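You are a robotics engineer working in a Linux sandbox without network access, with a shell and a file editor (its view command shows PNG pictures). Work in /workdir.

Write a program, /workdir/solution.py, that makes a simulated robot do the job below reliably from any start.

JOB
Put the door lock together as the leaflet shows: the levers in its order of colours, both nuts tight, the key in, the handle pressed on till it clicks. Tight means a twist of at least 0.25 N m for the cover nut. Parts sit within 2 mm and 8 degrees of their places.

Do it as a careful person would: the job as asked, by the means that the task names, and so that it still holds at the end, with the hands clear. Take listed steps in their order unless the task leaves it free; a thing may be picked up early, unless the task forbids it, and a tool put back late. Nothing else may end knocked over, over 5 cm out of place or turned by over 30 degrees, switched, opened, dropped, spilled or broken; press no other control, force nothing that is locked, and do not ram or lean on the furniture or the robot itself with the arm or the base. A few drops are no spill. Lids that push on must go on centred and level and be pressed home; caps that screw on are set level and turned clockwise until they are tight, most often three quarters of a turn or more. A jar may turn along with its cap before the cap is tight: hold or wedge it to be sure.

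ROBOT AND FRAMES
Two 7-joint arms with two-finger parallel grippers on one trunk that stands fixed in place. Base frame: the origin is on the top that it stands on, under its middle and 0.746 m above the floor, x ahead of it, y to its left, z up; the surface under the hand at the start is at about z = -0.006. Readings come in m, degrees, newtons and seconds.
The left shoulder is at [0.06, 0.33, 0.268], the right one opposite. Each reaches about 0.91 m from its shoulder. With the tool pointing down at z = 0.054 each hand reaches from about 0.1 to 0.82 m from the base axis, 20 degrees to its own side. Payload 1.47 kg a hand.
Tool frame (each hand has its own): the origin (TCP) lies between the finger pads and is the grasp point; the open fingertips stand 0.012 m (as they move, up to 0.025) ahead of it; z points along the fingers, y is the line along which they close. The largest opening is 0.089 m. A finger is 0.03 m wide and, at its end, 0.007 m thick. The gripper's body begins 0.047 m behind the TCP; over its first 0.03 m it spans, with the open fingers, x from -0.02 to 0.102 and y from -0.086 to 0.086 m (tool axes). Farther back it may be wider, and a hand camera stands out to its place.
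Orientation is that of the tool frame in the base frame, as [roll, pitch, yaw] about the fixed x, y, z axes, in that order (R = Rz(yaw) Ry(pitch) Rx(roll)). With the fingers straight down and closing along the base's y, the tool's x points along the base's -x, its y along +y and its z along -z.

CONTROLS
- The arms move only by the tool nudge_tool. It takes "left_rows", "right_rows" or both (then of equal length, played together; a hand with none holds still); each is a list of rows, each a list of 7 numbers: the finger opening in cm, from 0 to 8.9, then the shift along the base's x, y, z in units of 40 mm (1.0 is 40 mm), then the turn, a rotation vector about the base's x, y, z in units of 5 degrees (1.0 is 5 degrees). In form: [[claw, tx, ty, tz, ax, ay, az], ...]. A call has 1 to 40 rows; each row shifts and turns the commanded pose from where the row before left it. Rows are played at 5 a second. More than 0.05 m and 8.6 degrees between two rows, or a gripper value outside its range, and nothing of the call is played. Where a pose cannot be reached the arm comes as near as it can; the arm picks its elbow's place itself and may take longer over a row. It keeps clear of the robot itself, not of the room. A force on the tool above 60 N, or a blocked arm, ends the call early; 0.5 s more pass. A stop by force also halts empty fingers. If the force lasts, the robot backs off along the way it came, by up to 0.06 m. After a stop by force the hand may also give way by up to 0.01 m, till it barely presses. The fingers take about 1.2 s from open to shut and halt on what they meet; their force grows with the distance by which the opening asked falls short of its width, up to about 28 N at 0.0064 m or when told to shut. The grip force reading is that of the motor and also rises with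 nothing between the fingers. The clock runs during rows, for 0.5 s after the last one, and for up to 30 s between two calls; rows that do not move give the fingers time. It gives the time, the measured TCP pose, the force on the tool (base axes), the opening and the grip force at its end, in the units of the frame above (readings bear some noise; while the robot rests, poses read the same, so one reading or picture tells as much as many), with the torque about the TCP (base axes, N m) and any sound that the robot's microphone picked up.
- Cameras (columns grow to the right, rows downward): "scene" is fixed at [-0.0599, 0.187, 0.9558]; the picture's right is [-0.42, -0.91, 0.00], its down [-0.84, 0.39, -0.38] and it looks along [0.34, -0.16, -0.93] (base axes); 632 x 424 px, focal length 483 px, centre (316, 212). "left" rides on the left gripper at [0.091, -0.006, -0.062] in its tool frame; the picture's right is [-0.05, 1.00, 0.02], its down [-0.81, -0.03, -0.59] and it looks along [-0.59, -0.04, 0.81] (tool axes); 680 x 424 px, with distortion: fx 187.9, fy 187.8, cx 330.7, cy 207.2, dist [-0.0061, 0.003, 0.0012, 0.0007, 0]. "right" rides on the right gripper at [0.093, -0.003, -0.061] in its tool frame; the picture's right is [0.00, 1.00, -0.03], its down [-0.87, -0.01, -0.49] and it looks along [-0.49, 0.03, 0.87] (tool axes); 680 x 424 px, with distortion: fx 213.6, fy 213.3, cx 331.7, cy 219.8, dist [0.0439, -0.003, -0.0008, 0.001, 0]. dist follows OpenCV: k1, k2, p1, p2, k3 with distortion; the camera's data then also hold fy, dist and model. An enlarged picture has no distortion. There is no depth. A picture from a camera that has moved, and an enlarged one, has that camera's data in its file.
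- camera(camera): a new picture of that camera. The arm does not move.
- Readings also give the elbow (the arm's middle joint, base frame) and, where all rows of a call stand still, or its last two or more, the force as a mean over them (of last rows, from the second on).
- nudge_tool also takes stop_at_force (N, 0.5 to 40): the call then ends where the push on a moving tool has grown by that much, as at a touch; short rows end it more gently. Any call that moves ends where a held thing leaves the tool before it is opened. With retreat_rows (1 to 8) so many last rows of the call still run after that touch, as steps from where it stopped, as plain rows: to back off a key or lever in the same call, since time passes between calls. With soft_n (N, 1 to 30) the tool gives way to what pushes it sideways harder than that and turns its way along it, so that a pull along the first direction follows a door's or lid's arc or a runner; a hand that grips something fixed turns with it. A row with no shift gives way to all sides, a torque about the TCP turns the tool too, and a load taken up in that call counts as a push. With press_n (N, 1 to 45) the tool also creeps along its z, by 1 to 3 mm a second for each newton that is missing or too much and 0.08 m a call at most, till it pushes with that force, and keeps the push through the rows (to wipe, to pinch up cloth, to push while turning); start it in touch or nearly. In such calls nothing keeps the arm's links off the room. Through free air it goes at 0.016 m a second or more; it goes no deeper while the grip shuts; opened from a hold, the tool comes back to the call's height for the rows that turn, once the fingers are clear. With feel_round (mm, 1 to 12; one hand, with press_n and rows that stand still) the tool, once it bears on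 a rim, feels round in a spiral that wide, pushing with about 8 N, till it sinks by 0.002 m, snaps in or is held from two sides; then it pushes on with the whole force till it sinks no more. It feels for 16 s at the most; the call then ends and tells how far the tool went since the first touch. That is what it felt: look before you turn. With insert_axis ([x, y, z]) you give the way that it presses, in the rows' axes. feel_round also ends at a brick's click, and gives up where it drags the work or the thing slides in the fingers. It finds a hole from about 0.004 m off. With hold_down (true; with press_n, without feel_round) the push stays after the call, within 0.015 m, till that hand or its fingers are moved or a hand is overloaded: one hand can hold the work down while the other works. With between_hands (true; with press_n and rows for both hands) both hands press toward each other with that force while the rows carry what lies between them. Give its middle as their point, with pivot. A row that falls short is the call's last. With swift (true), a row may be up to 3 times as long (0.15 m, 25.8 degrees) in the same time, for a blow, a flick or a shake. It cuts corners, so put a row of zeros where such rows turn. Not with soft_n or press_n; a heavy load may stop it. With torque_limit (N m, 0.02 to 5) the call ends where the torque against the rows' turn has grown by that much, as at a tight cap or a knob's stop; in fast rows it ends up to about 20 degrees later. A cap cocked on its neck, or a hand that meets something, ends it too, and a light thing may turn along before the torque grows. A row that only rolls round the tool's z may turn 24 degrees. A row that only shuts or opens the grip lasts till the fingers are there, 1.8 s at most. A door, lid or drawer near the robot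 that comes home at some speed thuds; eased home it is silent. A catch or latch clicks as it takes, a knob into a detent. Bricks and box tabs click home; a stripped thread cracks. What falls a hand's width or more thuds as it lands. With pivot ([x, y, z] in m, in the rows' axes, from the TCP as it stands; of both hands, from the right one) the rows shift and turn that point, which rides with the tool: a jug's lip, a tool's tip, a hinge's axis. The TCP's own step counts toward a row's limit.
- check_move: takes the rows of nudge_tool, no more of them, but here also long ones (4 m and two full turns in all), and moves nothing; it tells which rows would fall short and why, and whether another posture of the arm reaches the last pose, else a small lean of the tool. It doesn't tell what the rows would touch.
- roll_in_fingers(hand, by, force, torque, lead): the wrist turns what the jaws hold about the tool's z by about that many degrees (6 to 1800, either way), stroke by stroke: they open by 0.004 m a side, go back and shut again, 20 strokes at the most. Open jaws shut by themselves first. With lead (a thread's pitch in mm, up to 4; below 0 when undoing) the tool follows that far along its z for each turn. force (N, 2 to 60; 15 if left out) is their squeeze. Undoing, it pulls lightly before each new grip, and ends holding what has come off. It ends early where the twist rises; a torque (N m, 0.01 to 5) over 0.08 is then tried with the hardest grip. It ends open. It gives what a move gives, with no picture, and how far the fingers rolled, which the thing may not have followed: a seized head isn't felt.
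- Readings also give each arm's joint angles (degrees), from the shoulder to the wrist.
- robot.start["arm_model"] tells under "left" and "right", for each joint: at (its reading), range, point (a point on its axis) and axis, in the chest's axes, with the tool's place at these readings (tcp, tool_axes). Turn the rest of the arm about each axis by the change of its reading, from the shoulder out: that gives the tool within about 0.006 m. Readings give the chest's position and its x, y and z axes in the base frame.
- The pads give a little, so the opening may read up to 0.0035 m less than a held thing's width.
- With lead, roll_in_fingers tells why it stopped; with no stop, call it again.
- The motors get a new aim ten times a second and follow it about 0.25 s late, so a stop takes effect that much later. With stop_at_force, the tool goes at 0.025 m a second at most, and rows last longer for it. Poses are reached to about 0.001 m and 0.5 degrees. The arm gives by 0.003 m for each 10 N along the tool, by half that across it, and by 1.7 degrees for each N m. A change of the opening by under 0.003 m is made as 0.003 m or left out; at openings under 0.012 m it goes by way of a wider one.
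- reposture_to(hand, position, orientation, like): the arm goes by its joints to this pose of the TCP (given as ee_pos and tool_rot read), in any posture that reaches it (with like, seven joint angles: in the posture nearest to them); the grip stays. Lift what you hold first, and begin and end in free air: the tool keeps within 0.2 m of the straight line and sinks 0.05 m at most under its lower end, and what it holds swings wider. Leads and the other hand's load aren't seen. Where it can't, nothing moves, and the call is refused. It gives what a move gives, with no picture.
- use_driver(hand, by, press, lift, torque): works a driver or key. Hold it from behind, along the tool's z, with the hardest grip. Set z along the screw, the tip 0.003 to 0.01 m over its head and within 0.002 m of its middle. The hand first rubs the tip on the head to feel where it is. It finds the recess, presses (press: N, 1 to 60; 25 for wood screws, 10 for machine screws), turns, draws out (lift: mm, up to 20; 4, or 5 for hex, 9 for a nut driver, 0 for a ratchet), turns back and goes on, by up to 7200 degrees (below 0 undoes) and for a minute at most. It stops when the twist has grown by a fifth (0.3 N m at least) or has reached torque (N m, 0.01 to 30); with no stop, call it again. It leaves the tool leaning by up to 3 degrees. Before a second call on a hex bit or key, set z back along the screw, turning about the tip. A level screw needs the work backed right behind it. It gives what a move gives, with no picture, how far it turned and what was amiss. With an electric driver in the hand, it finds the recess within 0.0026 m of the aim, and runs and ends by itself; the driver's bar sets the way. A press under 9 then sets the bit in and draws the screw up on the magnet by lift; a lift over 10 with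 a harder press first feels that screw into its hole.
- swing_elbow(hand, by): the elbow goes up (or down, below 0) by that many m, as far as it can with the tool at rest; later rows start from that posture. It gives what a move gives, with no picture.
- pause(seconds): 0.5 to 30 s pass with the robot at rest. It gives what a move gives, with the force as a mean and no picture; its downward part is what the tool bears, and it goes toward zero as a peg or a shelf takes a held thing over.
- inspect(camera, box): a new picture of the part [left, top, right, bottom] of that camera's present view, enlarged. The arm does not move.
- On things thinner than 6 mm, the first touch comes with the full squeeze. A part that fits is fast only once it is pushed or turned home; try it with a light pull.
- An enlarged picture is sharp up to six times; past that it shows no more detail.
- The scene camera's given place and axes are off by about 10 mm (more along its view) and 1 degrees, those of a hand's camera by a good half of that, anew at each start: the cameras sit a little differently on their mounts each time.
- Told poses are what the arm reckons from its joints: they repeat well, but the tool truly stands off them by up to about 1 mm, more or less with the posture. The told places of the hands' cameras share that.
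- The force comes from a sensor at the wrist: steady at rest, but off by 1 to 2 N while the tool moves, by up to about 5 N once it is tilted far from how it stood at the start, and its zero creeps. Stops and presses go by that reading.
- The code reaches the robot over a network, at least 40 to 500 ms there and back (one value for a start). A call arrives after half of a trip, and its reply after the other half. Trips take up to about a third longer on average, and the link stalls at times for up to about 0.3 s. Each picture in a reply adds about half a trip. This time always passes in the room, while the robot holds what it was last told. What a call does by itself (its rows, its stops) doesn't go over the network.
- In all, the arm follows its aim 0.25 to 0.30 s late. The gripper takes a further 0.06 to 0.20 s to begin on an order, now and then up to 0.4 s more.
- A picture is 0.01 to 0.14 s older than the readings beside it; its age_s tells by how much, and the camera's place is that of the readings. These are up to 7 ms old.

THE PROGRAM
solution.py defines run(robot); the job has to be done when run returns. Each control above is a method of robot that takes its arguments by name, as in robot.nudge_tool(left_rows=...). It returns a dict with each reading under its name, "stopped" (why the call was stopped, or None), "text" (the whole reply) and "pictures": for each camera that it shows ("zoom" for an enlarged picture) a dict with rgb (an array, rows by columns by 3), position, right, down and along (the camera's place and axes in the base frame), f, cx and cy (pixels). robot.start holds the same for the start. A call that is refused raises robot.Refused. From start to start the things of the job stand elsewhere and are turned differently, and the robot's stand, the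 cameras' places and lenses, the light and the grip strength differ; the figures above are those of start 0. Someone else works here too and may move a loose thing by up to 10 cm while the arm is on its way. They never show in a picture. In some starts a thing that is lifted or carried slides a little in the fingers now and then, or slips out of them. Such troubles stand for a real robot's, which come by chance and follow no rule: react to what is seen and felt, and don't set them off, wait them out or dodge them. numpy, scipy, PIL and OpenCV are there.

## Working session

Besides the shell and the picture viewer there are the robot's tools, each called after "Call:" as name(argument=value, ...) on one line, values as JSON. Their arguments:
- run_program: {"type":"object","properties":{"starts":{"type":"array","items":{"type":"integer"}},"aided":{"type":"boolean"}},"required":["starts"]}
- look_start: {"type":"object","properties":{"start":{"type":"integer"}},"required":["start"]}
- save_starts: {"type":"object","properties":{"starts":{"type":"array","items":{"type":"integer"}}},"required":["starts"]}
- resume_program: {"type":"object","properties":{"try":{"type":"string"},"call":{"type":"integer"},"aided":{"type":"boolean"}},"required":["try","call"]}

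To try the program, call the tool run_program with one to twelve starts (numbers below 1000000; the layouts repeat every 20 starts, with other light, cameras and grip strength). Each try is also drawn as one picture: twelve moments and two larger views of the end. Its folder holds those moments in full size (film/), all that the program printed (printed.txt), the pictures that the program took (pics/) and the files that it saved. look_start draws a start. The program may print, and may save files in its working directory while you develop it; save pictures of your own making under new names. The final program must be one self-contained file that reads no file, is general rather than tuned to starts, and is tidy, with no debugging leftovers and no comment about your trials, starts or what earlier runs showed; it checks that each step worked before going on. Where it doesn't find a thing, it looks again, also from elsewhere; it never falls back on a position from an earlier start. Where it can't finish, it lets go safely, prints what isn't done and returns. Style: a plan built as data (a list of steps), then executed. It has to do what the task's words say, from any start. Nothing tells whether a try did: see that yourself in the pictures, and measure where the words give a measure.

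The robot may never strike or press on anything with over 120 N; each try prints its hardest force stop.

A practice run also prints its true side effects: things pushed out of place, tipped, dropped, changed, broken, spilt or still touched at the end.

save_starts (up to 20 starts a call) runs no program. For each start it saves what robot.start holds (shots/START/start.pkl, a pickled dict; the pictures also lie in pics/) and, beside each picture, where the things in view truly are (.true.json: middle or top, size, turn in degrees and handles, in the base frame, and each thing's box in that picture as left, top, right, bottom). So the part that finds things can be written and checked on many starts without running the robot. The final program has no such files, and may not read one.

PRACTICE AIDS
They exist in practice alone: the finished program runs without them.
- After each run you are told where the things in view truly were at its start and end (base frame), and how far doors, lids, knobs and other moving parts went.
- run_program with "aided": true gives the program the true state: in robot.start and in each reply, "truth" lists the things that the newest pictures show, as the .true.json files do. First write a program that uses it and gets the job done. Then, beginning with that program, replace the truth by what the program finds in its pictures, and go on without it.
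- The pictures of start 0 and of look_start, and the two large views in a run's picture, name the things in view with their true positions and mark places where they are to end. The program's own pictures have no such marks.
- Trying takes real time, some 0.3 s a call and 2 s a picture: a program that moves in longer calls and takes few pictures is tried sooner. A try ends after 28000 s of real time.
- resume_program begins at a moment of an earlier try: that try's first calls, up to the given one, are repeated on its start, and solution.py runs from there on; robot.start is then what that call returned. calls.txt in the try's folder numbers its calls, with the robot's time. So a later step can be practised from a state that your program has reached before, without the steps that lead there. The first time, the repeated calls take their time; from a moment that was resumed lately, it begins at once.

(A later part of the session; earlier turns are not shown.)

```bash
cd /workdir; cat src/55_arm.py src/70_steps.py
```

```text
# ---------------------------------------------------------------- driving an arm

WIDE_OPEN = 89.0
BARE_HAND = np.array([(x, y, 25.0) for x in (-16, 16) for y in (-45, 45)] + [(102, 0, -47)])


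class Setback(Exception):
    """Something went wrong that a fresh attempt may mend."""


def camera_pose(picture):
    T = pose(*1000 * np.asarray(picture["position"]))
    T[:3, :3] = Rotation.from_matrix(np.c_[picture["right"], picture["down"], picture["along"]]).as_matrix()
    return T


class Arm:
    """One arm with its gripper and its camera."""

    def __init__(self, robot, hand, readings, room):
        self.robot, self.hand, self.readings, self.room = robot, hand, readings, room
        self.other = self.part = self.hold = self.held = self.source = None
        self.aim = self.tool = self.told_pose()
        self.station, self.rebuffs = self.joints, 0
        self.opening, self.calibrated, self.pressing, self.clicked = WIDE_OPEN, False, False, False
        self.lens = robot.camera(camera=hand)["pictures"][hand]
        self.told_mount = self.mount = inv(self.tool) @ camera_pose(self.lens)

    def reading(self, name):
        return np.array(self.readings[f"{self.hand}_{name}"], float)

    def told_pose(self):
        T = pose(*1000 * self.reading("ee_pos"))
        T[:3, :3] = Rotation.from_euler("xyz", self.reading("tool_rot"), degrees=True).as_matrix()
        return T

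    @property
    def joints(self):
        return self.reading("joint angles") * JOINT_SIGN[self.hand]

    @property
    def gap(self):
        return 1000 * float(self.reading("finger_gap"))

    @property
    def holding(self):
        return self.part is not None and self.gap > max(self.hold.width - 4, self.opening + 1.2)

    @property
    def load(self):
        """Points of the hand and of what it holds, in the tool's frame."""
        return BARE_HAND if self.part is None else np.vstack([BARE_HAND, apply(self.held, self.part.shape.sample(40))])

    @property
    def fingers(self):
        return draw_fingers(self.gap).moved(self.tool)

    @property
    def spheres(self):
        """Centres and radii of the spheres that enclose the arm and what it holds."""
        centres, radii, _ = arm_spheres(self.hand, self.joints)
        points = apply(self.tool, self.load[len(BARE_HAND):])
        return np.vstack([centres, points]), np.r_[radii, np.full(len(points), 8)]

    def call(self, control, **arguments):
        try:
            reply = getattr(self.robot, control)(**arguments)
        except self.robot.Refused as refusal:
            raise Setback(f"the robot refused {control}: {refusal}") from refusal
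        self.readings.update(reply)
        self.tool = self.told_pose()
        self.clicked |= bool(re.search("heard.*(snap|click)", reply["text"]))
        return reply

    def move(self, *targets, step=25.0, turn=8.0, **options):
        """Goes straight through the tool poses, by at most `step` and `turn` a row."""
        rows, targets = [], [skirting(target) for target in targets]
        for a, b in itertools.pairwise((self.aim, *targets)):
            shift, swing = b[:3, 3] - a[:3, 3], turn_of(b @ inv(a))
            n = int(max(norm(shift) / step, norm(swing) / turn)) + 1
            rows += [[self.opening / 10, *(shift / 40 / n).tolist(), *(swing / 5 / n).tolist()]] * n
        for first in range(0, len(rows), 40):
            reply = self.call("nudge_tool", **{f"{self.hand}_rows": rows[first:first + 40]}, **options)
            if reply["stopped"]:
                break
        miss = np.inf if reply["stopped"] or "press_n" in options else norm((self.tool - targets[-1])[:3, 3])
        self.aim = targets[-1] if miss < 10 else self.tool
        if miss > 20 and (miss < np.inf or not options):
            self.room.refused[self.hand] += [self.station, self.joints]
            raise Setback(f"the {self.hand} hand did not get there: {reply['stopped'] or 'out of reach'}")
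        return reply

    def creep(self, target, force=4.0, step=1.0):
        """Goes toward a pose until it touches something; tells whether it did."""
        return bool(self.move(target, step=step, stop_at_force=force)["stopped"])

    def lower(self, depth, force=4.0, step=1.0):
        return self.creep(pose(z=-depth) @ self.aim, force, step)

    def weigh(self):
        self.call("pause", seconds=0.6)
        return -self.reading("ft_force")[2]

    def press(self, force, rows=1, **options):
        """Pushes straight down."""
        self.pressing = True
        self.move(*[self.aim] * rows, press_n=force, insert_axis=[0, 0, -1], **options)

    def lift_off(self):
        """Ends a push; the arm has sprung under it, so the tool only follows after a while."""
        start = self.tool[2, 3]
        for _ in range(8):
            if self.pressing:
                self.move(pose(z=15) @ self.aim, step=5)
                self.pressing = self.tool[2, 3] < start + 10

    def rise(self):
        """Lifts the hand and its load straight up, clear of the things on the table."""
        self.lift_off()
        lack = self.room.table + HOVER - apply(self.aim, self.load)[:, 2].min()
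        if lack > 1:
            self.move(*(pose(z=lack * share) @ self.aim for share in np.linspace(0.2, 1, int(lack / 15) + 2) ** 2))

    def grip(self, opening):
        if opening != self.opening:
            self.opening = float(opening)
            self.call("nudge_tool", **{f"{self.hand}_rows": [[self.opening / 10] + [0.0] * 6]})

    def reposture(self, q):
        """Turns the joints evenly to a posture; tells whether the robot would."""
        T = link_poses(self.hand, q)[-1]
        try:
            reply = self.call("reposture_to", hand=self.hand, position=(T[:3, 3] / 1000).tolist(),
                              orientation=Rotation.from_matrix(T[:3, :3]).as_euler("xyz", degrees=True).tolist(),
                              like=(q * JOINT_SIGN[self.hand]).tolist())
        except Setback:
            return False
        self.aim = self.tool if reply["stopped"] else T
        if reply["stopped"]:
            raise Setback(f"the {self.hand} arm was stopped: {reply['stopped']}")
        return True

    def follow(self, stations):
        """Goes through postures. A stretch that is refused is taken in short steps, close to a base by straight ones."""
        for goal in itertools.filterfalse(self.reposture, stations):
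            steps = np.linspace(self.joints, goal, int(norm(goal - self.joints) / 30) + 2)[1:]
            for q in itertools.filterfalse(self.reposture, steps):
                self.move(link_poses(self.hand, q)[-1])
                if norm(q - self.joints) > 40:
                    raise Setback(f"the {self.hand} arm does not get into its posture")

    def go(self, goal):
        """Goes to a posture through free air; one that it cannot get to is shunned from then on."""
        stations, self.station = route(self.room, self.hand, self.joints, goal, self.load, self.other.spheres), goal
        try:
            if not stations:
                raise Setback(f"the {self.hand} arm finds no free way")
            self.follow(stations)
        except Setback:
            self.room.refused[self.hand].append(goal)
            raise

    def park(self):
        if norm(self.joints - HOME[self.hand]) > 20:
            self.go(HOME[self.hand])

    def travel(self, goal):
        """Goes to a posture once the other arm is out of the way."""
        self.other.park()
        self.go(goal)

    def look(self, points, margin=1.1):
        """An enlarged picture that holds as many of the points as the camera sees."""
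        lens = self.lens
        ahead = apply(inv(self.tool @ self.mount), points)
        ahead = np.clip(ahead / np.maximum(ahead[:, 2:], 1), -2, 2)
        matrix = np.array([[lens["f"], 0, lens["cx"]], [0, lens.get("fy", lens["f"]), lens["cy"]], [0, 0, 1]])
        uv = cv2.projectPoints(ahead, np.zeros(3), np.zeros(3), matrix, np.array(lens.get("dist", [0] * 5), float))[0]
        size = np.array(lens["rgb"].shape[1::-1])
        low, high = np.clip([uv.min((0, 1)), uv.max((0, 1))], 0, size)
        half = size * np.clip(margin * ((high - low) / size).max(), 1 / 6, 0.9) / 2
        middle = np.clip((low + high) / 2, half, size - half)
        frame = np.rint(np.r_[middle - half, middle + half]).astype(int).tolist()
        picture = self.call("inspect", camera=self.hand, box=frame)["pictures"]["zoom"]
        self.tool = tool = camera_pose(picture) @ inv(self.told_mount)
        return View(picture["rgb"], tool @ self.mount, picture["f"], np.array([picture["cx"], picture["cy"]]) - 0.5,
                    (self.fingers + self.other.fingers).weighted(0), tool)

    def calibrate(self):
        """Finds how the camera truly sits on the hand from pictures of the fingers."""
        if self.calibrated:
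            return
        self.grip(WIDE_OPEN)
        fingers = draw_fingers(self.gap)
        points = fingers.edges[:, :3]
        views = [replace(self.look(apply(self.tool, points[side * points[:, 1] > 0]), 1.4), screens=Shape())
                 for side in (-1, 1)]
        tool, slack = views[-1].tool, (4, 4, 4, 0.6, 0.6, 0.6)
        starts = (tool @ pose(*shift) for shift in itertools.product((-9, -3, 3, 9), repeat=3))
        best = max((fit(fingers, start, views, slack, 8) for start in starts), key=lambda f: f.score)
        best = fit(fingers, best.pose, views, slack, 1)
        if best.score < 0.55:
            raise Setback(f"the {self.hand} camera cannot make out the fingers")
        self.mount, self.calibrated = inv(best.pose) @ tool @ self.mount, True
# ---------------------------------------------------------------- choosing a grip

WRIST_COSTS = {1: 0, -1: 16}
DETOUR_COST = 40
NO_WAY = np.inf, None, None


def cheapest(options):
    return min(options, key=lambda option: option[0], default=NO_WAY)


def approach(bench, arm, part, place, grip, wrist=1):
    """The cheapest way for an arm to hold a part at a place: cost, the part's pose, and the posture over it.

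    The hand comes from above. The fingers should have room, the camera should see part and case, and what has been
    tried should be varied.
    """
    poses = [T for T in part.alike(place) if tilt_of(T @ grip.frame) < 70 and grip.lowest(T) > bench.room.table - 3]
    if not poses:
        return NO_WAY
    things = bench.surroundings(part)
    points, options = things.surface(), []
    own_room = leeway(grip.tool, grip.width + 8, part.shape.surface()) if grip.sunk else np.inf
    case = apply(pose(z=-30) @ bench.case.place, bench.case.shape.sample(100))
    for T in poses:
        low, sample = T @ grip.tool, apply(T, part.shape.sample(20))
        high = pose(z=bench.room.table + HOVER + 5 - sample[:, 2].min()) @ low
        cost, q = bench.room.best_posture(arm.hand, high, low, wrist)
        if cost < np.inf:
            room, eye = min(leeway(low, grip.width + 5, points), own_room), (low @ arm.mount)[:3, 3]
            cost += 3 * np.exp(-room / 2) + 30 * max(-room, bench.room.table - 0.5 - grip.lowest(T), 0)
            cost += 60 * abs(low[2, 1])
            cost += 10 * things.hides(sample, eye, 20).mean()
            cost += 250 * max(part.shape.moved(T).hides(case, eye).mean() - 0.8, 0)
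            cost += 10 * sum((low[:3, 1] @ tool[:3, 1]) ** 2 for tool in part.tried if norm((low - tool)[:3, 3]) < 30) ** 2
            options.append((cost, T, q))
    return cheapest(options)


def to_seat(bench, arm, part, grip, wrist=1):
    """The approach to a part's seat."""
    seat = pose(z=part.drop) @ bench.case.place @ part.seat
    cost, place, q = NO_WAY if grip.spare else approach(bench, arm, part, seat, grip, wrist)
    if cost < np.inf and grip.sunk and leeway(place @ grip.tool, grip.width + 5, bench.surroundings(part).surface()) < 1:
        return NO_WAY
    return cost, place, q


def to_vacancy(bench, arm, part, grip, wrist=1):
    """The approach to a vacant place where a part can be gripped anew, if possible away from where it was."""
    def option(place):
        cost, T, q = approach(bench, arm, part, place, grip, wrist)
        near = norm(apply(place, part.shape.middle)[:2] - bench.expected(part)) < 20
        return cost + DETOUR_COST * (1 + 10 * near), T, q

    return cheapest(map(option, bench.vacancies(part, grip)))


def onward(bench, arm, part, grip, wrist=1):
    """What it costs to get a held part on: to its seat, into the other hand, or else to a vacant place."""
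    cost = 0 if grip.spare and any(part.takeovers(grip)) else to_seat(bench, arm, part, grip, wrist)[0]
    return cost if cost < DETOUR_COST else min(cost, to_vacancy(bench, arm, part, grip, wrist)[0])


def choose(bench, part):
    """The arm and the grip that suit both where the part lies and where it goes; the tool leans only if it must."""
    best = NO_WAY
    for wrist, grip, arm in itertools.product(WRIST_COSTS, part.leaning_grips, bench.arms):
        penalty = WRIST_COSTS[wrist] + grip.cost + DETOUR_COST * grip.spare
        if penalty < best[0]:
            cost, place, q = approach(bench, arm, part, part.place, grip, wrist)
            if penalty + cost < best[0]:
                best = cheapest([best, (penalty + cost + onward(bench, arm, part, grip, q[5]), arm, grip, place, q)])
    if best[0] == np.inf:
        part.lost = True
        raise Setback(f"no hand can bring the {part.name} to its seat")
    return best[1:]


# ---------------------------------------------------------------- measuring from close by

def measure(arm, name, shape, guess, slack, spread, **options):
    view = arm.look(apply(guess, shape.sample(200)), 1.25)
    found = match(shape, guess, [view], slack, spread, **options)
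    if found.score < FOUND:
        raise Setback(f"the {name} is not where it should be")
    return found.pose


def screens(bench, arm, part, place):
    """What may hide a part at a place from an arm's camera, in the part's frame."""
    shape = bench.surroundings(part)
    if arm.part:
        shape += arm.part.shape.moved(arm.tool @ arm.held)
    return shape.weighted(0).moved(inv(place))


def measure_loose(bench, arm, part, spread=6):
    """Looks where a thing lies; if it is not there, it counts as lost."""
    guess = part.place if part.grips else pose(*part.place[:2, 3], bench.room.table, yaw_of(part.place))
    shape = Shape(bench.look_of(part).edges, part.shape.solids) + screens(bench, arm, part, guess)
    slack = 2.5, 2.5, 0.05 if part.coiled else 0.7, part.wobble, part.wobble, 2.5
    turn = np.degrees(spread / norm(shape.sample(50) - shape.middle).max()) if part.period else 0
    part.lost = True
    bench.note(part, measure(arm, part.name, shape, guess, slack, (spread, spread, 0, 0, 0, min(turn, 12)),
                             sure=0.72 if part.grips else 0.5))


def measure_socketed(bench, arm, part, socket):
    """Looks how a part stands in a socket, where it can only lean and turn."""
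    part.place[:3, 3], part.lost = socket[:3, 3], True
    shape = part.shape + screens(bench, arm, part, part.place)
    bench.note(part, measure(arm, part.name, shape, part.place, (0.6, 0.6, 0.4, 3, 3, 4), (0, 0, 0, 5, 5, 8),
                             frame=pose(*socket[:3, 3])))


def measure_waiting(bench, arm, part, spread):
    """Looks where a part is to be taken from."""
    if bench.berthed(part, part.place):
        measure_loose(bench, arm, bench.stand)
    if bench.socket(part) is None:
        measure_loose(bench, arm, part, spread)
    else:
        measure_socketed(bench, arm, part, bench.socket(part))


def measure_held(bench, arm):
    """Looks how the part sits in the fingers.

    Only a shaft's tip tells how it has swung. A spring's coils may show anywhere along it, and tell nothing that way.
    """
    part, frame = arm.part, arm.hold.frame
    if not arm.holding:
        raise Setback(f"the {part.name} is not in the fingers")
    view = arm.look(apply(arm.tool @ arm.held, part.shape.sample(200)), 1.3)
    guess, slack = view.tool @ arm.held, (1.5, 3 if part.coiled else 0.3, 0.5, 0.5, 1.5, 1.0)
    shape = part.shape.stressed(2, 5 if part.socketed else 1) + bench.surroundings(part).weighted(0).moved(inv(guess))
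    found = match(shape, guess, [view], slack, (4, 0, 0, 0, 8, 6), guess @ frame, 3)
    if found.seen and found.score < FOUND:
        put_back(arm)
        raise Setback(f"the {part.name} sits askew in the fingers")
    offset = inv(guess @ frame) @ found.pose @ frame
    offset[1, 3] *= not part.coiled
    arm.held = arm.held @ frame @ offset @ inv(frame)


def measure_fitted(bench, arm, part, guess, slack=(1.5, 1.5, 0.3), spread=(0,) * 6):
    """Looks how a part sits in the case; its pose is in the case's frame."""
    guess = bench.case.place @ guess
    shape = part.shape + screens(bench, arm, part, guess)
    return inv(bench.case.place) @ measure(arm, part.name, shape, guess, (*slack, part.wobble, part.wobble, 3), spread)


# ---------------------------------------------------------------- handling the parts

def lift(arm, tare):
    """Lifts the held part clear, also of an arm's base, unless something that it is caught in comes up with it."""
    part, start = arm.part, arm.aim
    way = min(from_base(apply(start @ arm.held, part.shape.sample(200))), key=norm)
    aside = unit(way) * max(BASE_ROOM - norm(way), 0)
    arm.move(pose(*aside, 6) @ start, pose(*aside, 45) @ start, step=8)
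    if arm.weigh() - tare > part.weight + 0.8:
        arm.creep(start, 5, 3)
        release(arm)
        raise Setback(f"the {part.name} is caught")
    arm.rise()


def release(arm):
    """Opens the fingers and draws them back; the part counts as lost until it has been seen again."""
    part = arm.part
    part.place, part.lost, arm.part = arm.tool @ arm.held, True, None
    arm.grip(min(max(arm.hold.width, arm.gap) + 5, WIDE_OPEN))
    arm.rise()


def put_back(arm):
    """Sets the held part down in the place that is kept for it."""
    posture, tool = arm.source
    arm.rise()
    arm.travel(posture)
    if not arm.creep(pose(z=12) @ tool, 5, 5):
        arm.creep(pose(z=-1) @ tool, 3)
    release(arm)


def close_on(arm, part, grip, held):
    """Shuts the fingers; tells whether they hold the part."""
    arm.grip(grip.width - 3 if part.coiled else 0)
    arm.part, arm.hold, arm.held, arm.rebuffs = part, grip, held, 0
    return arm.holding and arm.gap < grip.width + 3


def grasp(bench, part):
    """Takes hold of a part, and straightens it if it is in a socket; gives the arm and what it weighed before."""
    arm, grip, part.place, q = choose(bench, part)
    arm.travel(q)
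    arm.calibrate()
    measure_waiting(bench, arm, part, 6)
    points = (bench.surroundings(part) + part.shape.moved(part.place)).surface()
    arm.grip(max(grip.width + np.arange(5, 12, 2),
                 key=lambda gap: gap / 5 + min(leeway(part.place @ grip.tool, gap, points), 3)))
    (below, above), part.tried = part.span(grip), (*part.tried, part.place @ grip.tool)
    if arm.creep(part.place @ grip.raised(above + 15), 6, 5):
        raise Setback(f"the hand met something over the {part.name}")
    measure_waiting(bench, arm, part, 3)
    tool, tare, part.disturbed = part.place @ grip.tool, arm.weigh(), True
    if not arm.creep(part.place @ grip.raised(above + 3), 5, 4):
        if below < 1.4 and tilt_of(part.place @ grip.frame) < 3 and bench.beside(bench.case, tool[:3, 3]) > 0:
            arm.creep(pose(z=-3) @ tool, 3, 0.6)
        else:
            arm.creep(tool, 5, 3)
    tool, shortfall = skirting(tool), (arm.tool - tool)[2, 3]
    if shortfall > 2.5:
        part.lost = len(part.tried) > 1
        raise Setback(f"the fingers met something beside the {part.name}")
    if not close_on(arm, part, grip, inv(pose(z=shortfall) @ tool) @ part.place):
        release(arm)
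        raise Setback(f"the fingers missed the {part.name}")
    if bench.socket(part) is not None:
        arm.move(pose(z=1.5) @ bench.socket(part) @ inv(arm.held), turn=3)
    arm.source = q, arm.aim
    return arm, tare


def pick(bench, part):
    arm, tare = grasp(bench, part)
    lift(arm, tare)
    measure_held(bench, arm)
    return arm


def entrance(bench, arm, part, seat):
    """The pose in which a part starts on its way in, by the case and by the part that it goes onto."""
    measure_loose(bench, arm, bench.case)
    T = pose(z=part.entry - seat[2, 3]) @ seat
    if part.mate:
        mate = bench.parts[part.mate]
        mate.fitted = measure_fitted(bench, arm, mate, mate.fitted)
        T = mate.fitted @ inv(mate.nearest(mate.seat, mate.fitted)) @ T
    return bench.case.place @ pose(*T[:2, 3], part.entry, yaw_of(T))


def offer(bench, arm, part):
    """Brings the held part just over its entry; gives its seat in the case's frame."""
    cost, place, q = to_seat(bench, arm, part, arm.hold, arm.joints[5])
    detour, vacancy, posture = to_vacancy(bench, arm, part, arm.hold, arm.joints[5]) if cost > DETOUR_COST else NO_WAY
    if detour < cost:
        arm.source = posture, vacancy @ inv(arm.held)
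    if detour < cost or cost == np.inf or arm.rebuffs > 2:
        put_back(arm)
        raise Setback(f"the {part.name} has to be gripped anew")
    seat = inv(pose(z=part.drop) @ bench.case.place) @ place
    arm.travel(q)
    for height in (15, 3):
        measure_held(bench, arm)
        arm.move(pose(z=height) @ entrance(bench, arm, part, seat) @ inv(arm.held))
    return seat


def lead_in(bench, arm, part, seat):
    """Lowers the held part into its seat, feeling round for it if it bears on a rim."""
    def height():
        return (inv(bench.case.place @ seat) @ arm.tool @ arm.held)[2, 3] - part.drop

    arm.clicked = arm.other.clicked = False
    tare = arm.weigh()
    if arm.lower(height() + 2) and height() > 3.5:
        measure_held(bench, arm)
        if tilt_of(arm.tool @ arm.held) < 2.5:
            arm.press(5, feel_round=3)
            measure_held(bench, arm)
        if height() > 3:
            arm.rebuffs += 1
            arm.lift_off()
            lift(arm, tare - part.weight)
            raise Setback(f"the {part.name} does not go in")
    if not arm.holding:
        raise Setback(f"the {part.name} is not in the fingers")


def square_up(bench, arm, seat):
    """Turns the held part, and what it is keyed to, to the heading of its seat."""
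    place = arm.aim @ arm.held
    turn = yaw_of(inv(place) @ bench.case.place @ seat)
    if abs(turn) > 1.5:
        arm.move(pose(z=0.5) @ place @ pose(yaw=turn) @ inv(arm.held), turn=2)


def let_go(bench, arm, part, seat):
    """Opens the fingers, and looks whether the part stays in its seat."""
    release(arm)
    try:
        part.fitted = seat
        measure_loose(bench, arm, bench.case)
        if part.socketed:
            measure_socketed(bench, arm, part, bench.case.place @ seat)
        else:
            bench.note(part, bench.case.place @ measure_fitted(bench, arm, part, seat, spread=(3, 3, 0, 0, 0, 8)))
    finally:
        part.fitted, bench.case.lost = None, False
    if not bench.accept(part):
        raise Setback(f"the {part.name} does not sit right")


def set_in(bench, part):
    """Brings a part to its seat, from wherever it is by now."""
    arm = next((arm for arm in bench.arms if arm.part is part), None)
    for thing in (bench.case, bench.stand, part):
        if thing.lost:
            bench.seek(thing)
    if arm or not bench.accept(part):
        arm = arm or pick(bench, part)
        if arm.hold.spare:
            arm = hand_over(bench, arm)
        seat = offer(bench, arm, part)
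        lead_in(bench, arm, part, seat)
        if part.mate and part.period:
            square_up(bench, arm, seat)
        let_go(bench, arm, part, seat)


def straighten(bench, part):
    """Stands a part upright if it leans in its socket."""
    for _ in range(2):
        set_in(bench, part)
        if tilt_of(part.fitted) > 2:
            seat, part.fitted = part.nearest(part.seat, part.fitted), None
            arm, _ = grasp(bench, part)
            arm.lower(4, 2, 0.6)
            let_go(bench, arm, part, seat)


def touch(bench, part, pushes):
    """Brings shut fingertips down on a part in the lock; the nearer arm is the stiffer. Gives arm and seated pose."""
    set_in(bench, part)
    place, options = bench.case.place @ part.seat, []
    for arm, push in itertools.product(bench.arms, pushes):
        cost, T, q = approach(bench, arm, part, place, push)
        options.append((cost + (norm(place[:3, 3] - SHOULDER[arm.hand]) / 250) ** 2, q, arm, T, push))
    cost, q, arm, T, push = cheapest(options)
    if cost == np.inf:
        raise Defeat(f"no hand gets to the {part.name}")
    tool = inv(bench.case.place) @ T @ push.tool
    arm.travel(q)
    arm.calibrate()
    arm.grip(40)
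    arm.move(pose(z=25) @ bench.case.place @ tool)
    measure_loose(bench, arm, bench.case)
    arm.grip(0)
    arm.move(pose(z=12) @ bench.case.place @ tool)
    if not arm.lower(16, 3):
        part.fitted, part.lost = None, True
        raise Setback(f"the {part.name} is not under the fingers")
    return arm, bench.case.place @ tool


def tuck_in(bench, spring):
    """Pushes the spring down into its pocket, where the fingers that brought it have no room."""
    arm, home = touch(bench, spring, grips((0, 0, SPRING_RADIUS * bench.size), 0, 90))
    for force in (6, 12):
        if arm.tool[2, 3] > home[2, 3] + 0.8:
            arm.press(force, 8)
    seated = arm.tool[2, 3] < home[2, 3] + 2
    arm.rise()
    spring.fitted, spring.lost = spring.seat if seated else None, not seated
    if not seated:
        raise Setback("the spring does not go down")


def press_home(bench, handle):
    """Presses the handle down till it clicks, on its bend and near the spindle's line so that it does not jam."""
    for x in (7, 2, 10):
        arm, _ = touch(bench, handle, grips((x, 0, HANDLE_TOP * bench.size), 0, 0, 180))
        for force in (15, 30, 45):
            arm.press(force, 15)
            if arm.clicked or arm.other.clicked:
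                break
        arm.rise()
        if arm.clicked or arm.other.clicked:
            return
    raise Setback("the handle does not click")
```

```bash
cd /workdir; cat src/60_parts.py src/65_bench.py
```

```text
# ---------------------------------------------------------------- the parts, their grips and their seats

LEVER_HUES = {"red": 355, "yellow": 45, "green": 120, "blue": 222}
LEVERS = [f"{which} lever" for which in ("first", "second", "third", "fourth")]
LEVER_LABEL = np.array([(x, y, LEVER_THICKNESS) for x in range(11, 22, 2) for y in range(-4, 7, 2)])
UP, ACROSS = pose(), pose(yaw=90)
X_UP, X_DOWN, Y_UP, Y_DOWN = rotation(1, -90), rotation(1, 90), rotation(0, 90), rotation(0, -90)
LEAN_COSTS = {(0, 0): 0, (-20, 2): 10, (15, 2): 12, (-45, 2): 14, (28, 2): 18, (1, 2): 22, (-1, 2): 22, (30, 19): 26}
END_ON_COSTS = {(-20, 2): 22, (-45, 2): 45}


@dataclass
class Grip:
    """The point between the fingertips and the tool's heading, in a part's frame, and the width that is held.

    A tool that leans, toward its camera if by more than zero, has the fingers' lower corners beside that point.
    A grip has a cost if it keeps the camera from seeing what matters. A spare one cannot bring the part to its seat.
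    """
    frame: np.ndarray
    width: float
    lean: float = 0.0
    beside: float = 0.0
    cost: float = 0.0
    spare: bool = False

    @property
    def slant(self):
        """How much lower the fingers' ends are at those corners than at the part."""
        return max(self.beside - 2, 0) * np.tan(np.radians(abs(self.lean)))

    @property
    def sunk(self):
        """How far the corners are below the point, which only a tall part has room for."""
        return np.clip(self.frame[2, 3] - 10, 0, self.slant)

    @property
    def tool(self):
        side = np.sign(self.lean)
        leaning = pose(self.beside * side, 0, 4 - self.sunk) @ rotation(1, self.lean) @ pose(-11.85 * side, 0, -4)
        return self.frame @ leaning @ DOWN @ pose(z=-fingertip(self.width))

    def raised(self, height):
        return pose(*self.frame[:3, 2] * height) @ self.tool

    def lowest(self, place):
        """How low the fingers' rounded corners come when the part is at a place."""
        corners = np.c_[rectangle(-11.85, 11.85, -self.width / 2, self.width / 2), np.full(4, fingertip(self.width) - 4)]
        return apply(place @ self.tool, corners)[:, 2].min() - 4

    def clears(self, other):
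        """Whether the hand has room to open beside fingers that hold the same part in another grip."""
        return leeway(inv(other.tool) @ self.tool, self.width + 10, draw_fingers(other.width).surface()) > 2


def grips(point, width, *headings, cost=0.0):
    return [Grip(pose(*point, heading), width, cost=cost) for heading in headings]


def spares(point, depth, width, *attitudes):
    """Spare grips for a part that has fallen into these attitudes; the fingertips go some depth below the point."""
    return [Grip(pose(*point) @ inv(attitude) @ pose(z=-depth, yaw=heading), width, spare=True)
            for attitude in attitudes for heading in (0, 180)]


def resized(T, size):
    return pose(*T[:3, 3] * (size - 1)) @ T


@dataclass(eq=False)
class Part:
    """A thing on the table.

    seat: its place in the case's frame; entry: the height in that frame at which it may first touch on its way in;
    period: the turn after which it looks the same, 0 if it is round; rest: its height over the table at the start;
    berth: middle and radius of the area on the stand where it waits; socketed: it stands in a hole there;
    drop: how far over its seat the fingers run out of room; mate: the part that it goes onto; wobble: how far it
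    may lean; play: how far from its seat it may seem to be when it has been set in; weight: the most that it weighs.
    """
    name: str
    shape: Shape
    seat: np.ndarray = field(default_factory=pose)
    entry: float = RIM
    grips: list = ()
    period: float = 360
    rest: float = 0.0
    berth: tuple = None
    socketed: bool = False
    drop: float = 0.0
    mate: str = None
    coiled: bool = False
    wobble: float = 0.4
    play: float = 2.0
    weight: float = 5.0
    colour: str = None
    place: np.ndarray = None
    home: np.ndarray = None
    fitted: np.ndarray = None
    lost: bool = True
    disturbed: bool = False
    tried: tuple = ()

    def scaled(self, size):
        return replace(self, shape=self.shape.scaled(size), seat=resized(self.seat, size), entry=self.entry * size,
                       grips=[replace(g, frame=resized(g.frame, size), width=g.width * size) for g in self.grips],
                       rest=self.rest * size, berth=self.berth and tuple(size * np.array(self.berth)))

    def span(self, grip):
        """How far it reaches below and above the fingertips."""
        heights = apply(inv(grip.frame), self.shape.surface())[:, 2]
        return -heights.min(), heights.max()

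    def leaning_grips(self):
        """Its grips with each lean that leaves enough of it between the pads, and the rest clear of the hand."""
        costs = LEAN_COSTS | END_ON_COSTS if self.socketed else LEAN_COSTS
        leaning = (replace(grip, lean=lean, beside=beside, cost=grip.cost + cost)
                   for (lean, beside), cost in costs.items() for grip in self.grips)
        return [grip for grip in leaning if self.span(grip)[1] + grip.sunk - grip.slant > 2.3
                and not (grip.spare and (grip.slant or leeway(grip.tool, grip.width + 3, self.shape.surface()) < 0))]

    def takeovers(self, hold):
        """The grips with which one hand can take it from the other's hold."""
        for plain, yaw in itertools.product(self.leaning_grips, range(0, 360, self.period or 90)):
            grip = replace(plain, frame=pose(yaw=yaw) @ plain.frame)
            if not grip.spare and grip.clears(hold) and hold.clears(grip):
                yield grip

    def laid(self, grip):
        """The pose in which it lies on the origin, ready for a grip from above."""
        points = apply(inv(grip.frame), self.shape.surface())
        return pose(*-(points.min(0) + points.max(0))[:2] / 2, -points[:, 2].min()) @ inv(grip.frame)

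    @property
    def attitudes(self):
        """Its poses on the origin with each side up that it can be gripped from."""
        return list({tuple(grip.frame[:3, 2].round(2)): self.laid(grip) for grip in self.grips}.values())

    def alike(self, T):
        """The poses in which it looks as it does in T."""
        return [T @ pose(yaw=yaw) for yaw in range(0, 360, self.period or 15)]

    def nearest(self, T, like):
        """Of the poses that look like T, the one that is turned most like another."""
        return min(self.alike(T), key=lambda option: abs(yaw_of(inv(option) @ like)))

    def colour_fits(self, T, views):
        """Whether a labelled part shows the right colour at this pose; its back is yellow brass."""
        label = apply(T, LEVER_LABEL)
        shown = colour_of(max(views, key=lambda view: view.merit(label).sum()).colours(label))
        return self.colour is None or shown == (self.colour if tilt_of(T) < 90 else "yellow")

    def seated(self, T):
        """Whether a pose in the case's frame is its seat."""
        off, point = inv(self.nearest(self.seat, T)) @ T, self.shape.middle * (not self.socketed)
        turn = max(tilt_of(off), abs(yaw_of(off)) if self.period else 0)
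        return norm(apply(off, point) - point) < self.play and turn < 2.2 * self.play


COVER_GRIPS = grips((4, -5.8, 3.8), 15.13, 0, 180) + grips((7.7, -3, 3.8), 32.63, 90, -90)
LATCH_GRIPS = (grips((14.8, -1.5, 10.5), 29.63, 90, -90) + spares((9.6, 0, 18.8), 8, 26.48, UP)
               + spares((-32, 7.65, 3.75), 4, 5.2, DOWN) + spares((-32, 7.65, 3.75), 4, 7.5, Y_UP, Y_DOWN))
DEAD_BOLT_GRIPS = (grips((16.75, 0, 6), 33.5, 90, -90) + spares((14, 0, 19.1), 10, 29.12, UP)
                   + spares((-57, 0.95, 0), 6, 21.12, DOWN) + spares((-43, 0, 1.72), 7, 3.45, Y_UP, Y_DOWN))
LEVER_GRIPS = (grips((41, 0, 0.2), 24.9, 0, 180) + spares((3, 0, 1.37), 1.17, 24.2, DOWN)
               + spares((22.8, 0, 1.37), 1.17, 60.75, ACROSS, ACROSS @ DOWN))
ROSE_GRIPS = grips((0, 0, 1.2), 40.6, 0) + spares((0, 0, 0), 6.6, 40.6, DOWN)[:1]
FOLLOWER_SIDES = X_UP @ pose(yaw=12), X_DOWN @ pose(yaw=-12)
FOLLOWER_GRIPS = (grips((0, 0, 16), 18.3, 0, 180) + grips((0, 0, 20), 18.3, *range(30, 360, 60))
                  + spares((0, 0, 0), 10, 18.3, ACROSS @ DOWN) + spares((0, 8.1, 6.5), 4, 34.3, *FOLLOWER_SIDES)
                  + spares((0, 0, 12.37), 3, 24.75, *(ACROSS @ side for side in FOLLOWER_SIDES)))
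NUT_GRIPS = (grips((0, 0, 12), 22.9, 0) + spares((0, 0, 0), 7, 13.4, DOWN)[:1] + spares((0, 0, 0.8), 7, 13.4, X_UP)
             + spares((0, 0, 9.5), 5, 19, ACROSS @ X_UP) + spares((0, 0, 13), 5, 22.9, rotation(1, -60)))
HANDLE_GRIPS = (grips((-12, 0, 31), 17.8, 0) + grips((-12, 0, 31), 17.8, 180, cost=25)
                + spares((-65, 0, 44.75), 6, 17.8, Y_UP, Y_DOWN)
                + spares((0, 0, 5), 6, 18.5, ACROSS @ Y_UP, ACROSS @ Y_DOWN))
SPRING_GRIPS = grips((0, 0, -2.6), 27.4, 90) + spares((0, 0, 0), 2.6, 2 * SPRING_RADIUS, UP)[:1]
KEY_GRIPS = (grips((0, 0, 52), 4.6, 90) + grips((0, 0, 52), 4.6, -90, cost=5)
             + spares((0, -3.6, 11), 2.3, 12.9, X_UP, X_DOWN)
             + spares((0, 0, 14), 2.8, 5.72, ACROSS @ Y_UP, ACROSS @ rotation(0, -81.3)))
SPINDLE_GRIPS = grips((0, 0, 43), 7.68, 0) + spares((0, 0, 10), 3, 7.68, X_UP)


def list_parts(size):
    parts = [
        Part("case", draw_case(), wobble=0.1),
        Part("stand", draw_stand(), wobble=0.1),
        Part("cover", draw_cover(), pose(z=RIM), 39.5, COVER_GRIPS, rest=15.5, weight=8),
        Part("latch bolt", draw_latch(), pose(56.4, 31.0, FLOOR), RIM, LATCH_GRIPS),
        Part("dead bolt", draw_dead_bolt(), pose(52.2, -11.65, FLOOR), RIM, DEAD_BOLT_GRIPS),
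        *(Part(name, draw_lever(), pose(*PIVOT, 6.2 + layer * LEVER_THICKNESS), RIM, LEVER_GRIPS, rest=15)
          for layer, name in enumerate(LEVERS)),
        Part("rose", draw_rose(), pose(*HUB, LID), 59.4, ROSE_GRIPS, period=0, mate="spindle"),
        Part("follower", draw_follower(), pose(*HUB, FLOOR), RIM, FOLLOWER_GRIPS),
        *(Part(f"{which} nut", draw_nut(), pose(*stud, LID + THREAD), 39.5, NUT_GRIPS, period=0, play=3)
          for which, stud in zip(("first", "second"), STUDS)),
        Part("spacer", draw_spacer(), pose(*PIVOT, 17.2), RIM, grips((0, 0, 0.6), 15.56, 0), period=0),
        Part("handle", draw_handle(), pose(*HUB, 35.4), 59.4, HANDLE_GRIPS, rest=STAND_TOP, berth=(15, 30, 40),
             mate="spindle", wobble=1.5, play=7, weight=1.2),
        Part("spring", draw_spring(), pose(41.7, 26.1, 14.1), 28, SPRING_GRIPS, period=180, rest=26.3,
             berth=(50, -16, 38), drop=10, coiled=True, play=7),
        Part("key", draw_key(), pose(*KEYWAY, FLOOR), LID, KEY_GRIPS, rest=2.9, berth=(-14.75, -18.35, 5),
             socketed=True, mate="cover", wobble=2, play=3.5, weight=0.25),
        Part("spindle", draw_spindle(), pose(*HUB, FLOOR), LID, SPINDLE_GRIPS, period=90, rest=2.9,
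             berth=(-67.7, -18.3, 5), socketed=True, mate="follower", wobble=2, play=3, weight=0.25),
    ]
    return {part.name: part.scaled(size) for part in parts}


def colour_of(pixels):
    """The lever colour that the pixels show, if any."""
    if len(pixels):
        hue, saturation, _ = cv2.cvtColor(np.float32([[np.median(pixels, axis=0)]]), cv2.COLOR_RGB2HSV)[0, 0]
        if saturation > 0.08:
            return min(LEVER_HUES, key=lambda colour: abs(wrap(hue - LEVER_HUES[colour])))
    return None
# ---------------------------------------------------------------- finding things on the bench

SURVEY_X, SURVEY_HEIGHT = 330.0, 400.0
GLIMPSED, FOUND, CONFIRMED, CERTAIN = 0.3, 0.4, 0.46, 0.62
LEDGES = 0, 8, 16, 24, 32
STRAY = 320.0


class Defeat(Exception):
    """The job cannot be finished."""


def overhead(x, y, z, yaws=range(0, 360, 30)):
    """Camera poses that look straight down; at yaw 0 the hand is on the camera's left."""
    return [pose(x, y, z, yaw + 180) @ DOWN for yaw in yaws]


def around(point, reach):
    return np.array([(*corner, 0) for corner in rectangle(-reach, reach, -reach, reach)]) + point


class Bench:
    """The two arms, and what is known of the things on the table."""

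    def __init__(self, robot):
        self.room, self.size, self.parts, self.views = Room(), 1.0, list_parts(1.0), []
        readings = dict(robot.start)
        left, right = self.arms = [Arm(robot, hand, readings, self.room) for hand in HANDS]
        left.other, right.other = right, left
        centres, radii, _ = arm_spheres(right.hand, right.joints)
        self.room.right = min(self.room.right, (centres[:, 1] - radii).min())

    @property
    def case(self):
        return self.parts["case"]

    @property
    def stand(self):
        return self.parts["stand"]

    @property
    def loose(self):
        return [part for part in self.parts.values() if not part.lost and part.fitted is None]

    def assembly(self, but=None):
        """The case with what is in it so far, in the case's frame."""
        return sum((part.shape.moved(part.fitted).weighted(0.5) for part in self.parts.values()
                    if part.fitted is not None and part is not but), self.case.shape)

    def surroundings(self, but=None):
        """All things other than one."""
        shapes = [part.shape.moved(part.place) for part in self.loose if part not in (but, self.case)]
        return sum(shapes, self.assembly(but).moved(self.case.place))

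    def look_of(self, part, place=None):
        """What shows of a thing: the case with its contents, and a shaft as far as it stands out of the stand."""
        if part.socketed and self.berthed(part, place):
            return part.shape.stressed(STAND_TOP - part.rest, 0)
        return self.assembly() if part is self.case else part.shape

    def berth(self, part):
        return self.stand.place @ pose(*part.berth[:2], part.rest)

    def expected(self, part):
        """Where a part was last, or should wait; None if it may lie anywhere."""
        if part.place is not None:
            return apply(part.place, part.shape.middle)[:2]
        return self.berth(part)[:2, 3] if part.berth else None

    def berthed(self, part, place):
        """Whether a place is the one on the stand where a part waits."""
        if not part.berth or place is None or self.stand.place is None:
            return False
        off = inv(self.berth(part)) @ place
        return norm(off[:2, 3]) < part.berth[2] + 3 and abs(off[2, 3]) < 6 and tilt_of(off) < 15

    def socket(self, part):
        """The hole in the stand or in the lock that a part stands in, if any."""
        holes = (self.berth(part), self.case.place @ part.seat) if part.socketed and tilt_of(part.place) < 15 else ()
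        return next((part.nearest(hole, part.place) for hole in holes if norm((hole - part.place)[:3, 3]) < 9), None)

    def vacancies(self, part, grip):
        """Poses in which a gripped part can be laid on the table where it, or one not much smaller, has lain."""
        for yaw in range(0, 360 if grip.spare else part.period or 1, 90):
            T = pose(yaw=yaw) @ part.laid(grip)
            extent = part.shape.moved(T).extent
            for other in self.parts.values():
                gone = other.home is not None and (other is part or other.fitted is not None)
                if gone and np.all((extent - other.shape.extent)[:2] < 32):
                    yield other.home @ T

    def beside(self, thing, points):
        """How far points are beside a thing, seen from above."""
        place, edges = thing.place if thing.fitted is None else self.case.place @ thing.fitted, thing.shape.edges[:, :2]
        return box_distance(apply(inv(place), points)[..., :2], edges.min(0), edges.max(0))

    def accept(self, part):
        """Counts a part as fitted if it lies in its seat; tells whether it does."""
        if part.fitted is None and part.seated(inv(self.case.place) @ part.place):
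            part.fitted = inv(self.case.place) @ part.place
        return part.fitted is not None

    def note(self, part, place):
        for other in self.parts.values():
            if part is self.stand and self.berthed(other, other.place):
                other.place = place @ inv(part.place) @ other.place
        if part.grips and not part.rest and not part.tried:
            part.home = pose(*apply(place, part.shape.middle)[:2], self.room.table, yaw_of(place))
        part.place, part.lost = place, False

    def visit(self, cameras):
        """Brings the hand that gets there most easily to one of the camera poses."""
        options = [(*self.room.best_posture(arm.hand, camera @ inv(arm.mount)), arm)
                   for camera in cameras for arm in self.arms if arm.part is None]
        options = [(cost + norm(q - arm.joints) / 300, q, arm) for cost, q, arm in options if cost < np.inf]
        for _, q, arm in sorted(options, key=lambda option: option[0])[:4]:
            with contextlib.suppress(Setback):
                arm.travel(q)
                arm.grip(WIDE_OPEN)
                arm.calibrate()
                return arm
        raise Setback("no camera gets to where it should look")

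    def hover(self, point, height):
        """Brings a camera over a point, or else part of the way there from the case."""
        for x, y in np.linspace(point[:2], self.case.place[:2, 3], 5)[:3]:
            with contextlib.suppress(Setback):
                return self.visit(overhead(x, y, self.room.table + height))
        raise Setback("no camera gets to where it should look")

    def sweep(self, x, y, yaws):
        """Pictures of a strip across the table, if a camera gets over it."""
        with contextlib.suppress(Setback):
            arm = self.visit(overhead(x, y, SURVEY_HEIGHT, yaws))
            for across, along in itertools.product(((-340, 20), (-20, 340)), ((-300, -50), (-70, 180))):
                tile = [(*corner, SURVEY_HEIGHT) for corner in rectangle(*across, *along)]
                self.views.append(arm.look(apply(arm.tool @ arm.mount, tile), 1.0))

    def close_chart(self, point, reach, cell, views):
        """A chart of the table round a point; fresh pictures of it are added to the views."""
        point = np.r_[point[:2], self.room.table + 20]
        arm = self.hover(point, 300)
        views += [arm.look(around(corner, 0.6 * reach), 1.0) for corner in around(point, reach / 2)]
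        return Chart(views, point - reach, point + reach, cell)

    def may_lie(self, part, points):
        """Which points a part may lie at: not far off, not on its twin, nor on other things unless it was disturbed."""
        sheet, *corners = self.room.blocks["leaflet"]
        free = (self.room.distance(points) > -60) & (box_distance(apply(inv(sheet), points), *corners) > 3)
        if self.expected(part) is not None:
            free &= norm(points[..., :2] - self.expected(part)) < STRAY
        for other in self.parts.values():
            twin = not part.colour and np.array_equal(other.shape.edges, part.shape.edges)
            if other is not part and not other.lost and (twin or other.fitted is None and not part.disturbed):
                free &= self.beside(other, points) > 2
        return free

    def sightings(self, part, chart, count=6):
        """What looks like a part on a chart, the likeliest first. One that was disturbed may have fallen anyhow."""
        found = []
        if part.berth and not self.stand.lost:
            berth = self.berth(part)
            found += chart.candidates(self.look_of(part, berth), berth[2, 3], yaw_of(berth) + np.array([-45, 45]),
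                                      count + 2, lambda points: norm(points - berth[:3, 3]) < part.berth[2])
        rests = [(UP, height) for height in {0, part.rest} if not part.berth]
        if part.disturbed and part.grips:
            rests = itertools.product(part.attitudes, LEDGES)
        for attitude, height in rests:
            shape, yaws = self.look_of(part).moved(attitude), (0, 360 if abs(attitude[2, 2]) < 0.9 else part.period)
            found += [replace(f, pose=f.pose @ attitude) for f in chart.candidates(
                shape, self.room.table + height, yaws, count, lambda points: self.may_lie(part, points))]
        return sorted(found, key=lambda f: -f.score)

    def find(self, part, chart):
        for found in self.sightings(part, chart):
            if found.score > FOUND and part.colour_fits(found.pose, chart.views):
                return self.note(part, found.pose)

    def doubt(self, part, place):
        """How much it speaks against a pose that the part would be in the table, or hover over it."""
        points = apply(place, part.shape.surface())
        height = points[:, 2].min() - self.room.table
        borne = any(not thing.lost and self.beside(thing, points).min() < 0 for thing in (self.case, self.stand))
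        return 0.3 * (height < -3) + 0.15 * (not borne and height > 3 + (0 if part.berth else part.rest))

    def examine(self, part, point):
        """Looks at a point from three sides, and gives the best fit of a part there, level or askew."""
        views, fits = [], []
        reach, slack = norm(part.shape.extent) / 2 + 8, (3, 3, 4, part.wobble, part.wobble, 4)
        for spot in disc(65, *point[:2], 3):
            views.append(self.hover(spot, 235).look(around(point, reach), 1.0))
        for view in views:
            fits += self.sightings(part, Chart([view], point - reach, point + reach, reach / 60), 1)[:4]
        fits = sorted((match(self.look_of(part, f.pose), f.pose, views, slack) for f in fits), key=lambda f: -f.score)
        if part.disturbed and part.grips:
            for level in {round(tilt_of(f.pose) / 90): f for f in fits[::-1]}.values():
                askew = match(part.shape, level.pose, views, (3, 3, 4, 8, 8, 4), (0, 0, 6, 16, 16, 0))
                fits.append(replace(askew, score=askew.score - 0.06))
        best = max((replace(f, score=f.score - self.doubt(part, f.pose)) for f in fits), key=lambda f: f.score)
        return best if part.colour_fits(best.pose, views) else Fit(best.pose)

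    def seek(self, part):
        """Looks for a lost part, round where it is expected or else all over the bench."""
        def promise(found):
            return found.score - norm(apply(found.pose, part.shape.middle)[:2] - spot) / 1500

        last, views, examined, best = self.expected(part), [], [], Fit(None)
        if last is None:
            spots = [(x, self.case.place[1, 3] + y) for y in (-130, 130, 400, -400) for x in (440, 190)]
        else:
            spots = [last, *disc(130, *last, 5)]
        for spot, enough in zip(spots, CONFIRMED + np.linspace(0.05, -0.01, len(spots))):
            with contextlib.suppress(Setback):
                chart, limit = self.close_chart(spot, 180, 1.0, views), len(examined) + 3
                for found in sorted(self.sightings(part, chart), key=promise, reverse=True):
                    point = apply(found.pose, part.shape.middle)
                    likely = found.score > GLIMPSED and part.colour_fits(found.pose, views)
                    new = all(norm((point - other)[:2]) > 12 for other in examined)
                    if likely and new and len(examined) < limit and best.score < CERTAIN:
                        examined.append(point)
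                        best = max(best, self.examine(part, point), key=lambda f: f.score)
            if best.score > enough:
                self.note(part, best.pose)
                return self.fence()
            part.disturbed = True
        raise Defeat(f"the {part.name} is nowhere to be found")

    def fence(self):
        """Keeps the arms from whatever stands to the left of this job's things, and from the wall to their right."""
        left = max(apply(part.place, part.shape.middle)[1] for part in self.parts.values() if not part.lost)
        sheet, low, high = UNSEEN_LEAFLET
        self.room.blocks["other leaflet"] = sheet, low, (-left - 70, *high[1:])
        self.room.blocks["other job"] = pose(), (130, left + 70, -50), (700, 1200, self.room.table + CLUTTER)


def find_case(bench):
    """Finds the case; seen from several heights, it tells the parts' size and the table's height."""
    room, shape = bench.room, draw_case()
    shift = len(bench.views)
    for y, yaw in ((250, 180), (20, 0), (-190, 0)):
        bench.sweep(SURVEY_X - shift, y - 2 * shift, [yaw])
    chart = Chart(bench.views, (10, -800), (640, 540), 2.5)
    rough = chart.candidates(shape, room.table, height_slack=6, stretch=0.03)[0]
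    if rough.score < GLIMPSED:
        raise Setback("the case is not to be found")
    x, y, room.table = rough.pose[:3, 3]
    room.right = min(room.right, y - 100)
    lows = [pose(x, y, room.table + 85, yaw) @ pose(-15) @ DOWN for yaw in range(0, 360, 30)]
    cost, q, arm, low = min(((*room.best_posture(arm.hand, pose(z=120) @ low, low), arm, low)
                             for arm in bench.arms for low in lows), key=lambda option: option[0])
    if cost == np.inf:
        raise Setback("the case is out of reach")
    arm.travel(q)
    arm.calibrate()
    found, eyes, rays = rough, [], []
    for height in (120, 80, 40, 0):
        arm.move(pose(z=height) @ low)
        view = arm.look(apply(rough.pose, shape.sample(200)))
        for reach in (6, 3):
            found = match(shape.scaled(rough.size), found.pose, [view], (4, 4, 4, 0.5, 0.5, 2), (8, 8, 8, 0, 0, 0),
                          reach=reach, sure=0.6)
        if found.score < CONFIRMED:
            raise Setback("the case is not where it was seen")
        eyes.append(view.camera[:3, 3])
        rays.append(found.pose[:3, 3] - eyes[-1])
    spread = rays - np.mean(rays, axis=0)
    stretch = -np.sum(spread * eyes) / np.sum(spread ** 2)
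    if (eyes + stretch * np.array(rays)).std(0).max() > 1.5:
        raise Setback("the case moved while it was measured")
    x, y, room.table = eyes[-1] + stretch * rays[-1]
    bench.size = stretch * rough.size
    bench.parts = list_parts(bench.size)
    bench.note(bench.case, pose(x, y, room.table, yaw_of(found.pose)))
    arm.rise()
    if y < -100:
        bench.sweep(SURVEY_X, room.right + 60, [0])


def find_leaflet(bench, y):
    """Looks for the leaflet from in front of it; gives the arm that looks, and the sheet's pose and size."""
    arm = bench.visit([pose(320, y, 380, -90) @ rotation(0, 48) @ DOWN @ pose(yaw=roll)
                       for roll in (0, 30, 150, 180, 210, 330)])
    views = [arm.look(apply(arm.tool @ arm.mount, around((x, 0, 400), 200)), 1.0) for x in (-160, 160)]
    chart, room, fits = Chart(bench.views + views, (400, y - 400), (760, y + 400), 2.5), bench.room, []
    for size in np.arange(0.8, 1.2, 0.02):
        sheet = draw_leaflet().scaled(size)
        for guess in chart.search(Shape(sheet.edges[sheet.edges[:, 2] < 175 * size]), room.table, (-120, -60), 2):
            found = fit(sheet, guess, views, (4, 4, 1, 0.3, 0.3, 2), 8, 0.01)
            fits.append(replace(found, size=size * found.size))
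    best = max(fits, key=lambda found: found.score * min(found.seen, 500))
    if best.score < 0.62:
        raise Setback("the leaflet is not to be found")
    sheet = best.pose @ LEAFLET_SLOPE
    room.blocks["leaflet"] = sheet, best.size * np.array([-222, 0, -300]), best.size * np.array([222, 322, 0])
    room.back = apply(sheet, (0, 322 * best.size, 0))[0] + 20
    return arm, sheet, best.size


def read_leaflet(bench):
    """Reads the order of the levers' colours from the leaflet's panels, from as many places as it takes."""
    order = [None] * len(LEVERS)
    for shift in (0, 60, -60, 150, -150):
        with contextlib.suppress(Setback):
            arm, sheet, size = find_leaflet(bench, bench.case.place[1, 3] + shift)
            for k, label in enumerate(LEAFLET_LABELS):
                patch = apply(sheet, size * np.vstack([around((*label, 0), reach) for reach in (0.5, 1, 1.5, 2, 2.5)]))
                order[k] = colour_of(arm.look(patch).colours(patch)) or order[k]
            if set(order) == set(LEVER_HUES):
                for name, colour in zip(LEVERS, order):
                    bench.parts[name].colour = colour
                return
    raise Defeat("the leaflet's colours cannot be read")


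def find_parts(bench):
    y = bench.case.place[1, 3]
    chart = Chart(bench.views, (10, y - 520), (640, y + 520))
    for part in bench.parts.values():
        if part.lost and not part.berth:
            bench.find(part, chart)
    bench.fence()
    bench.room.right = min(bench.room.right, bench.surroundings().edges[:, 1].min() - 130)
    if bench.stand.lost:
        bench.seek(bench.stand)
    chart = bench.close_chart(apply(bench.stand.place, (0, 10, 0)), 125, 0.7, [])
    for part in bench.parts.values():
        if part is bench.stand or part.berth:
            bench.find(part, chart)
        if part.lost:
            bench.seek(part)
```

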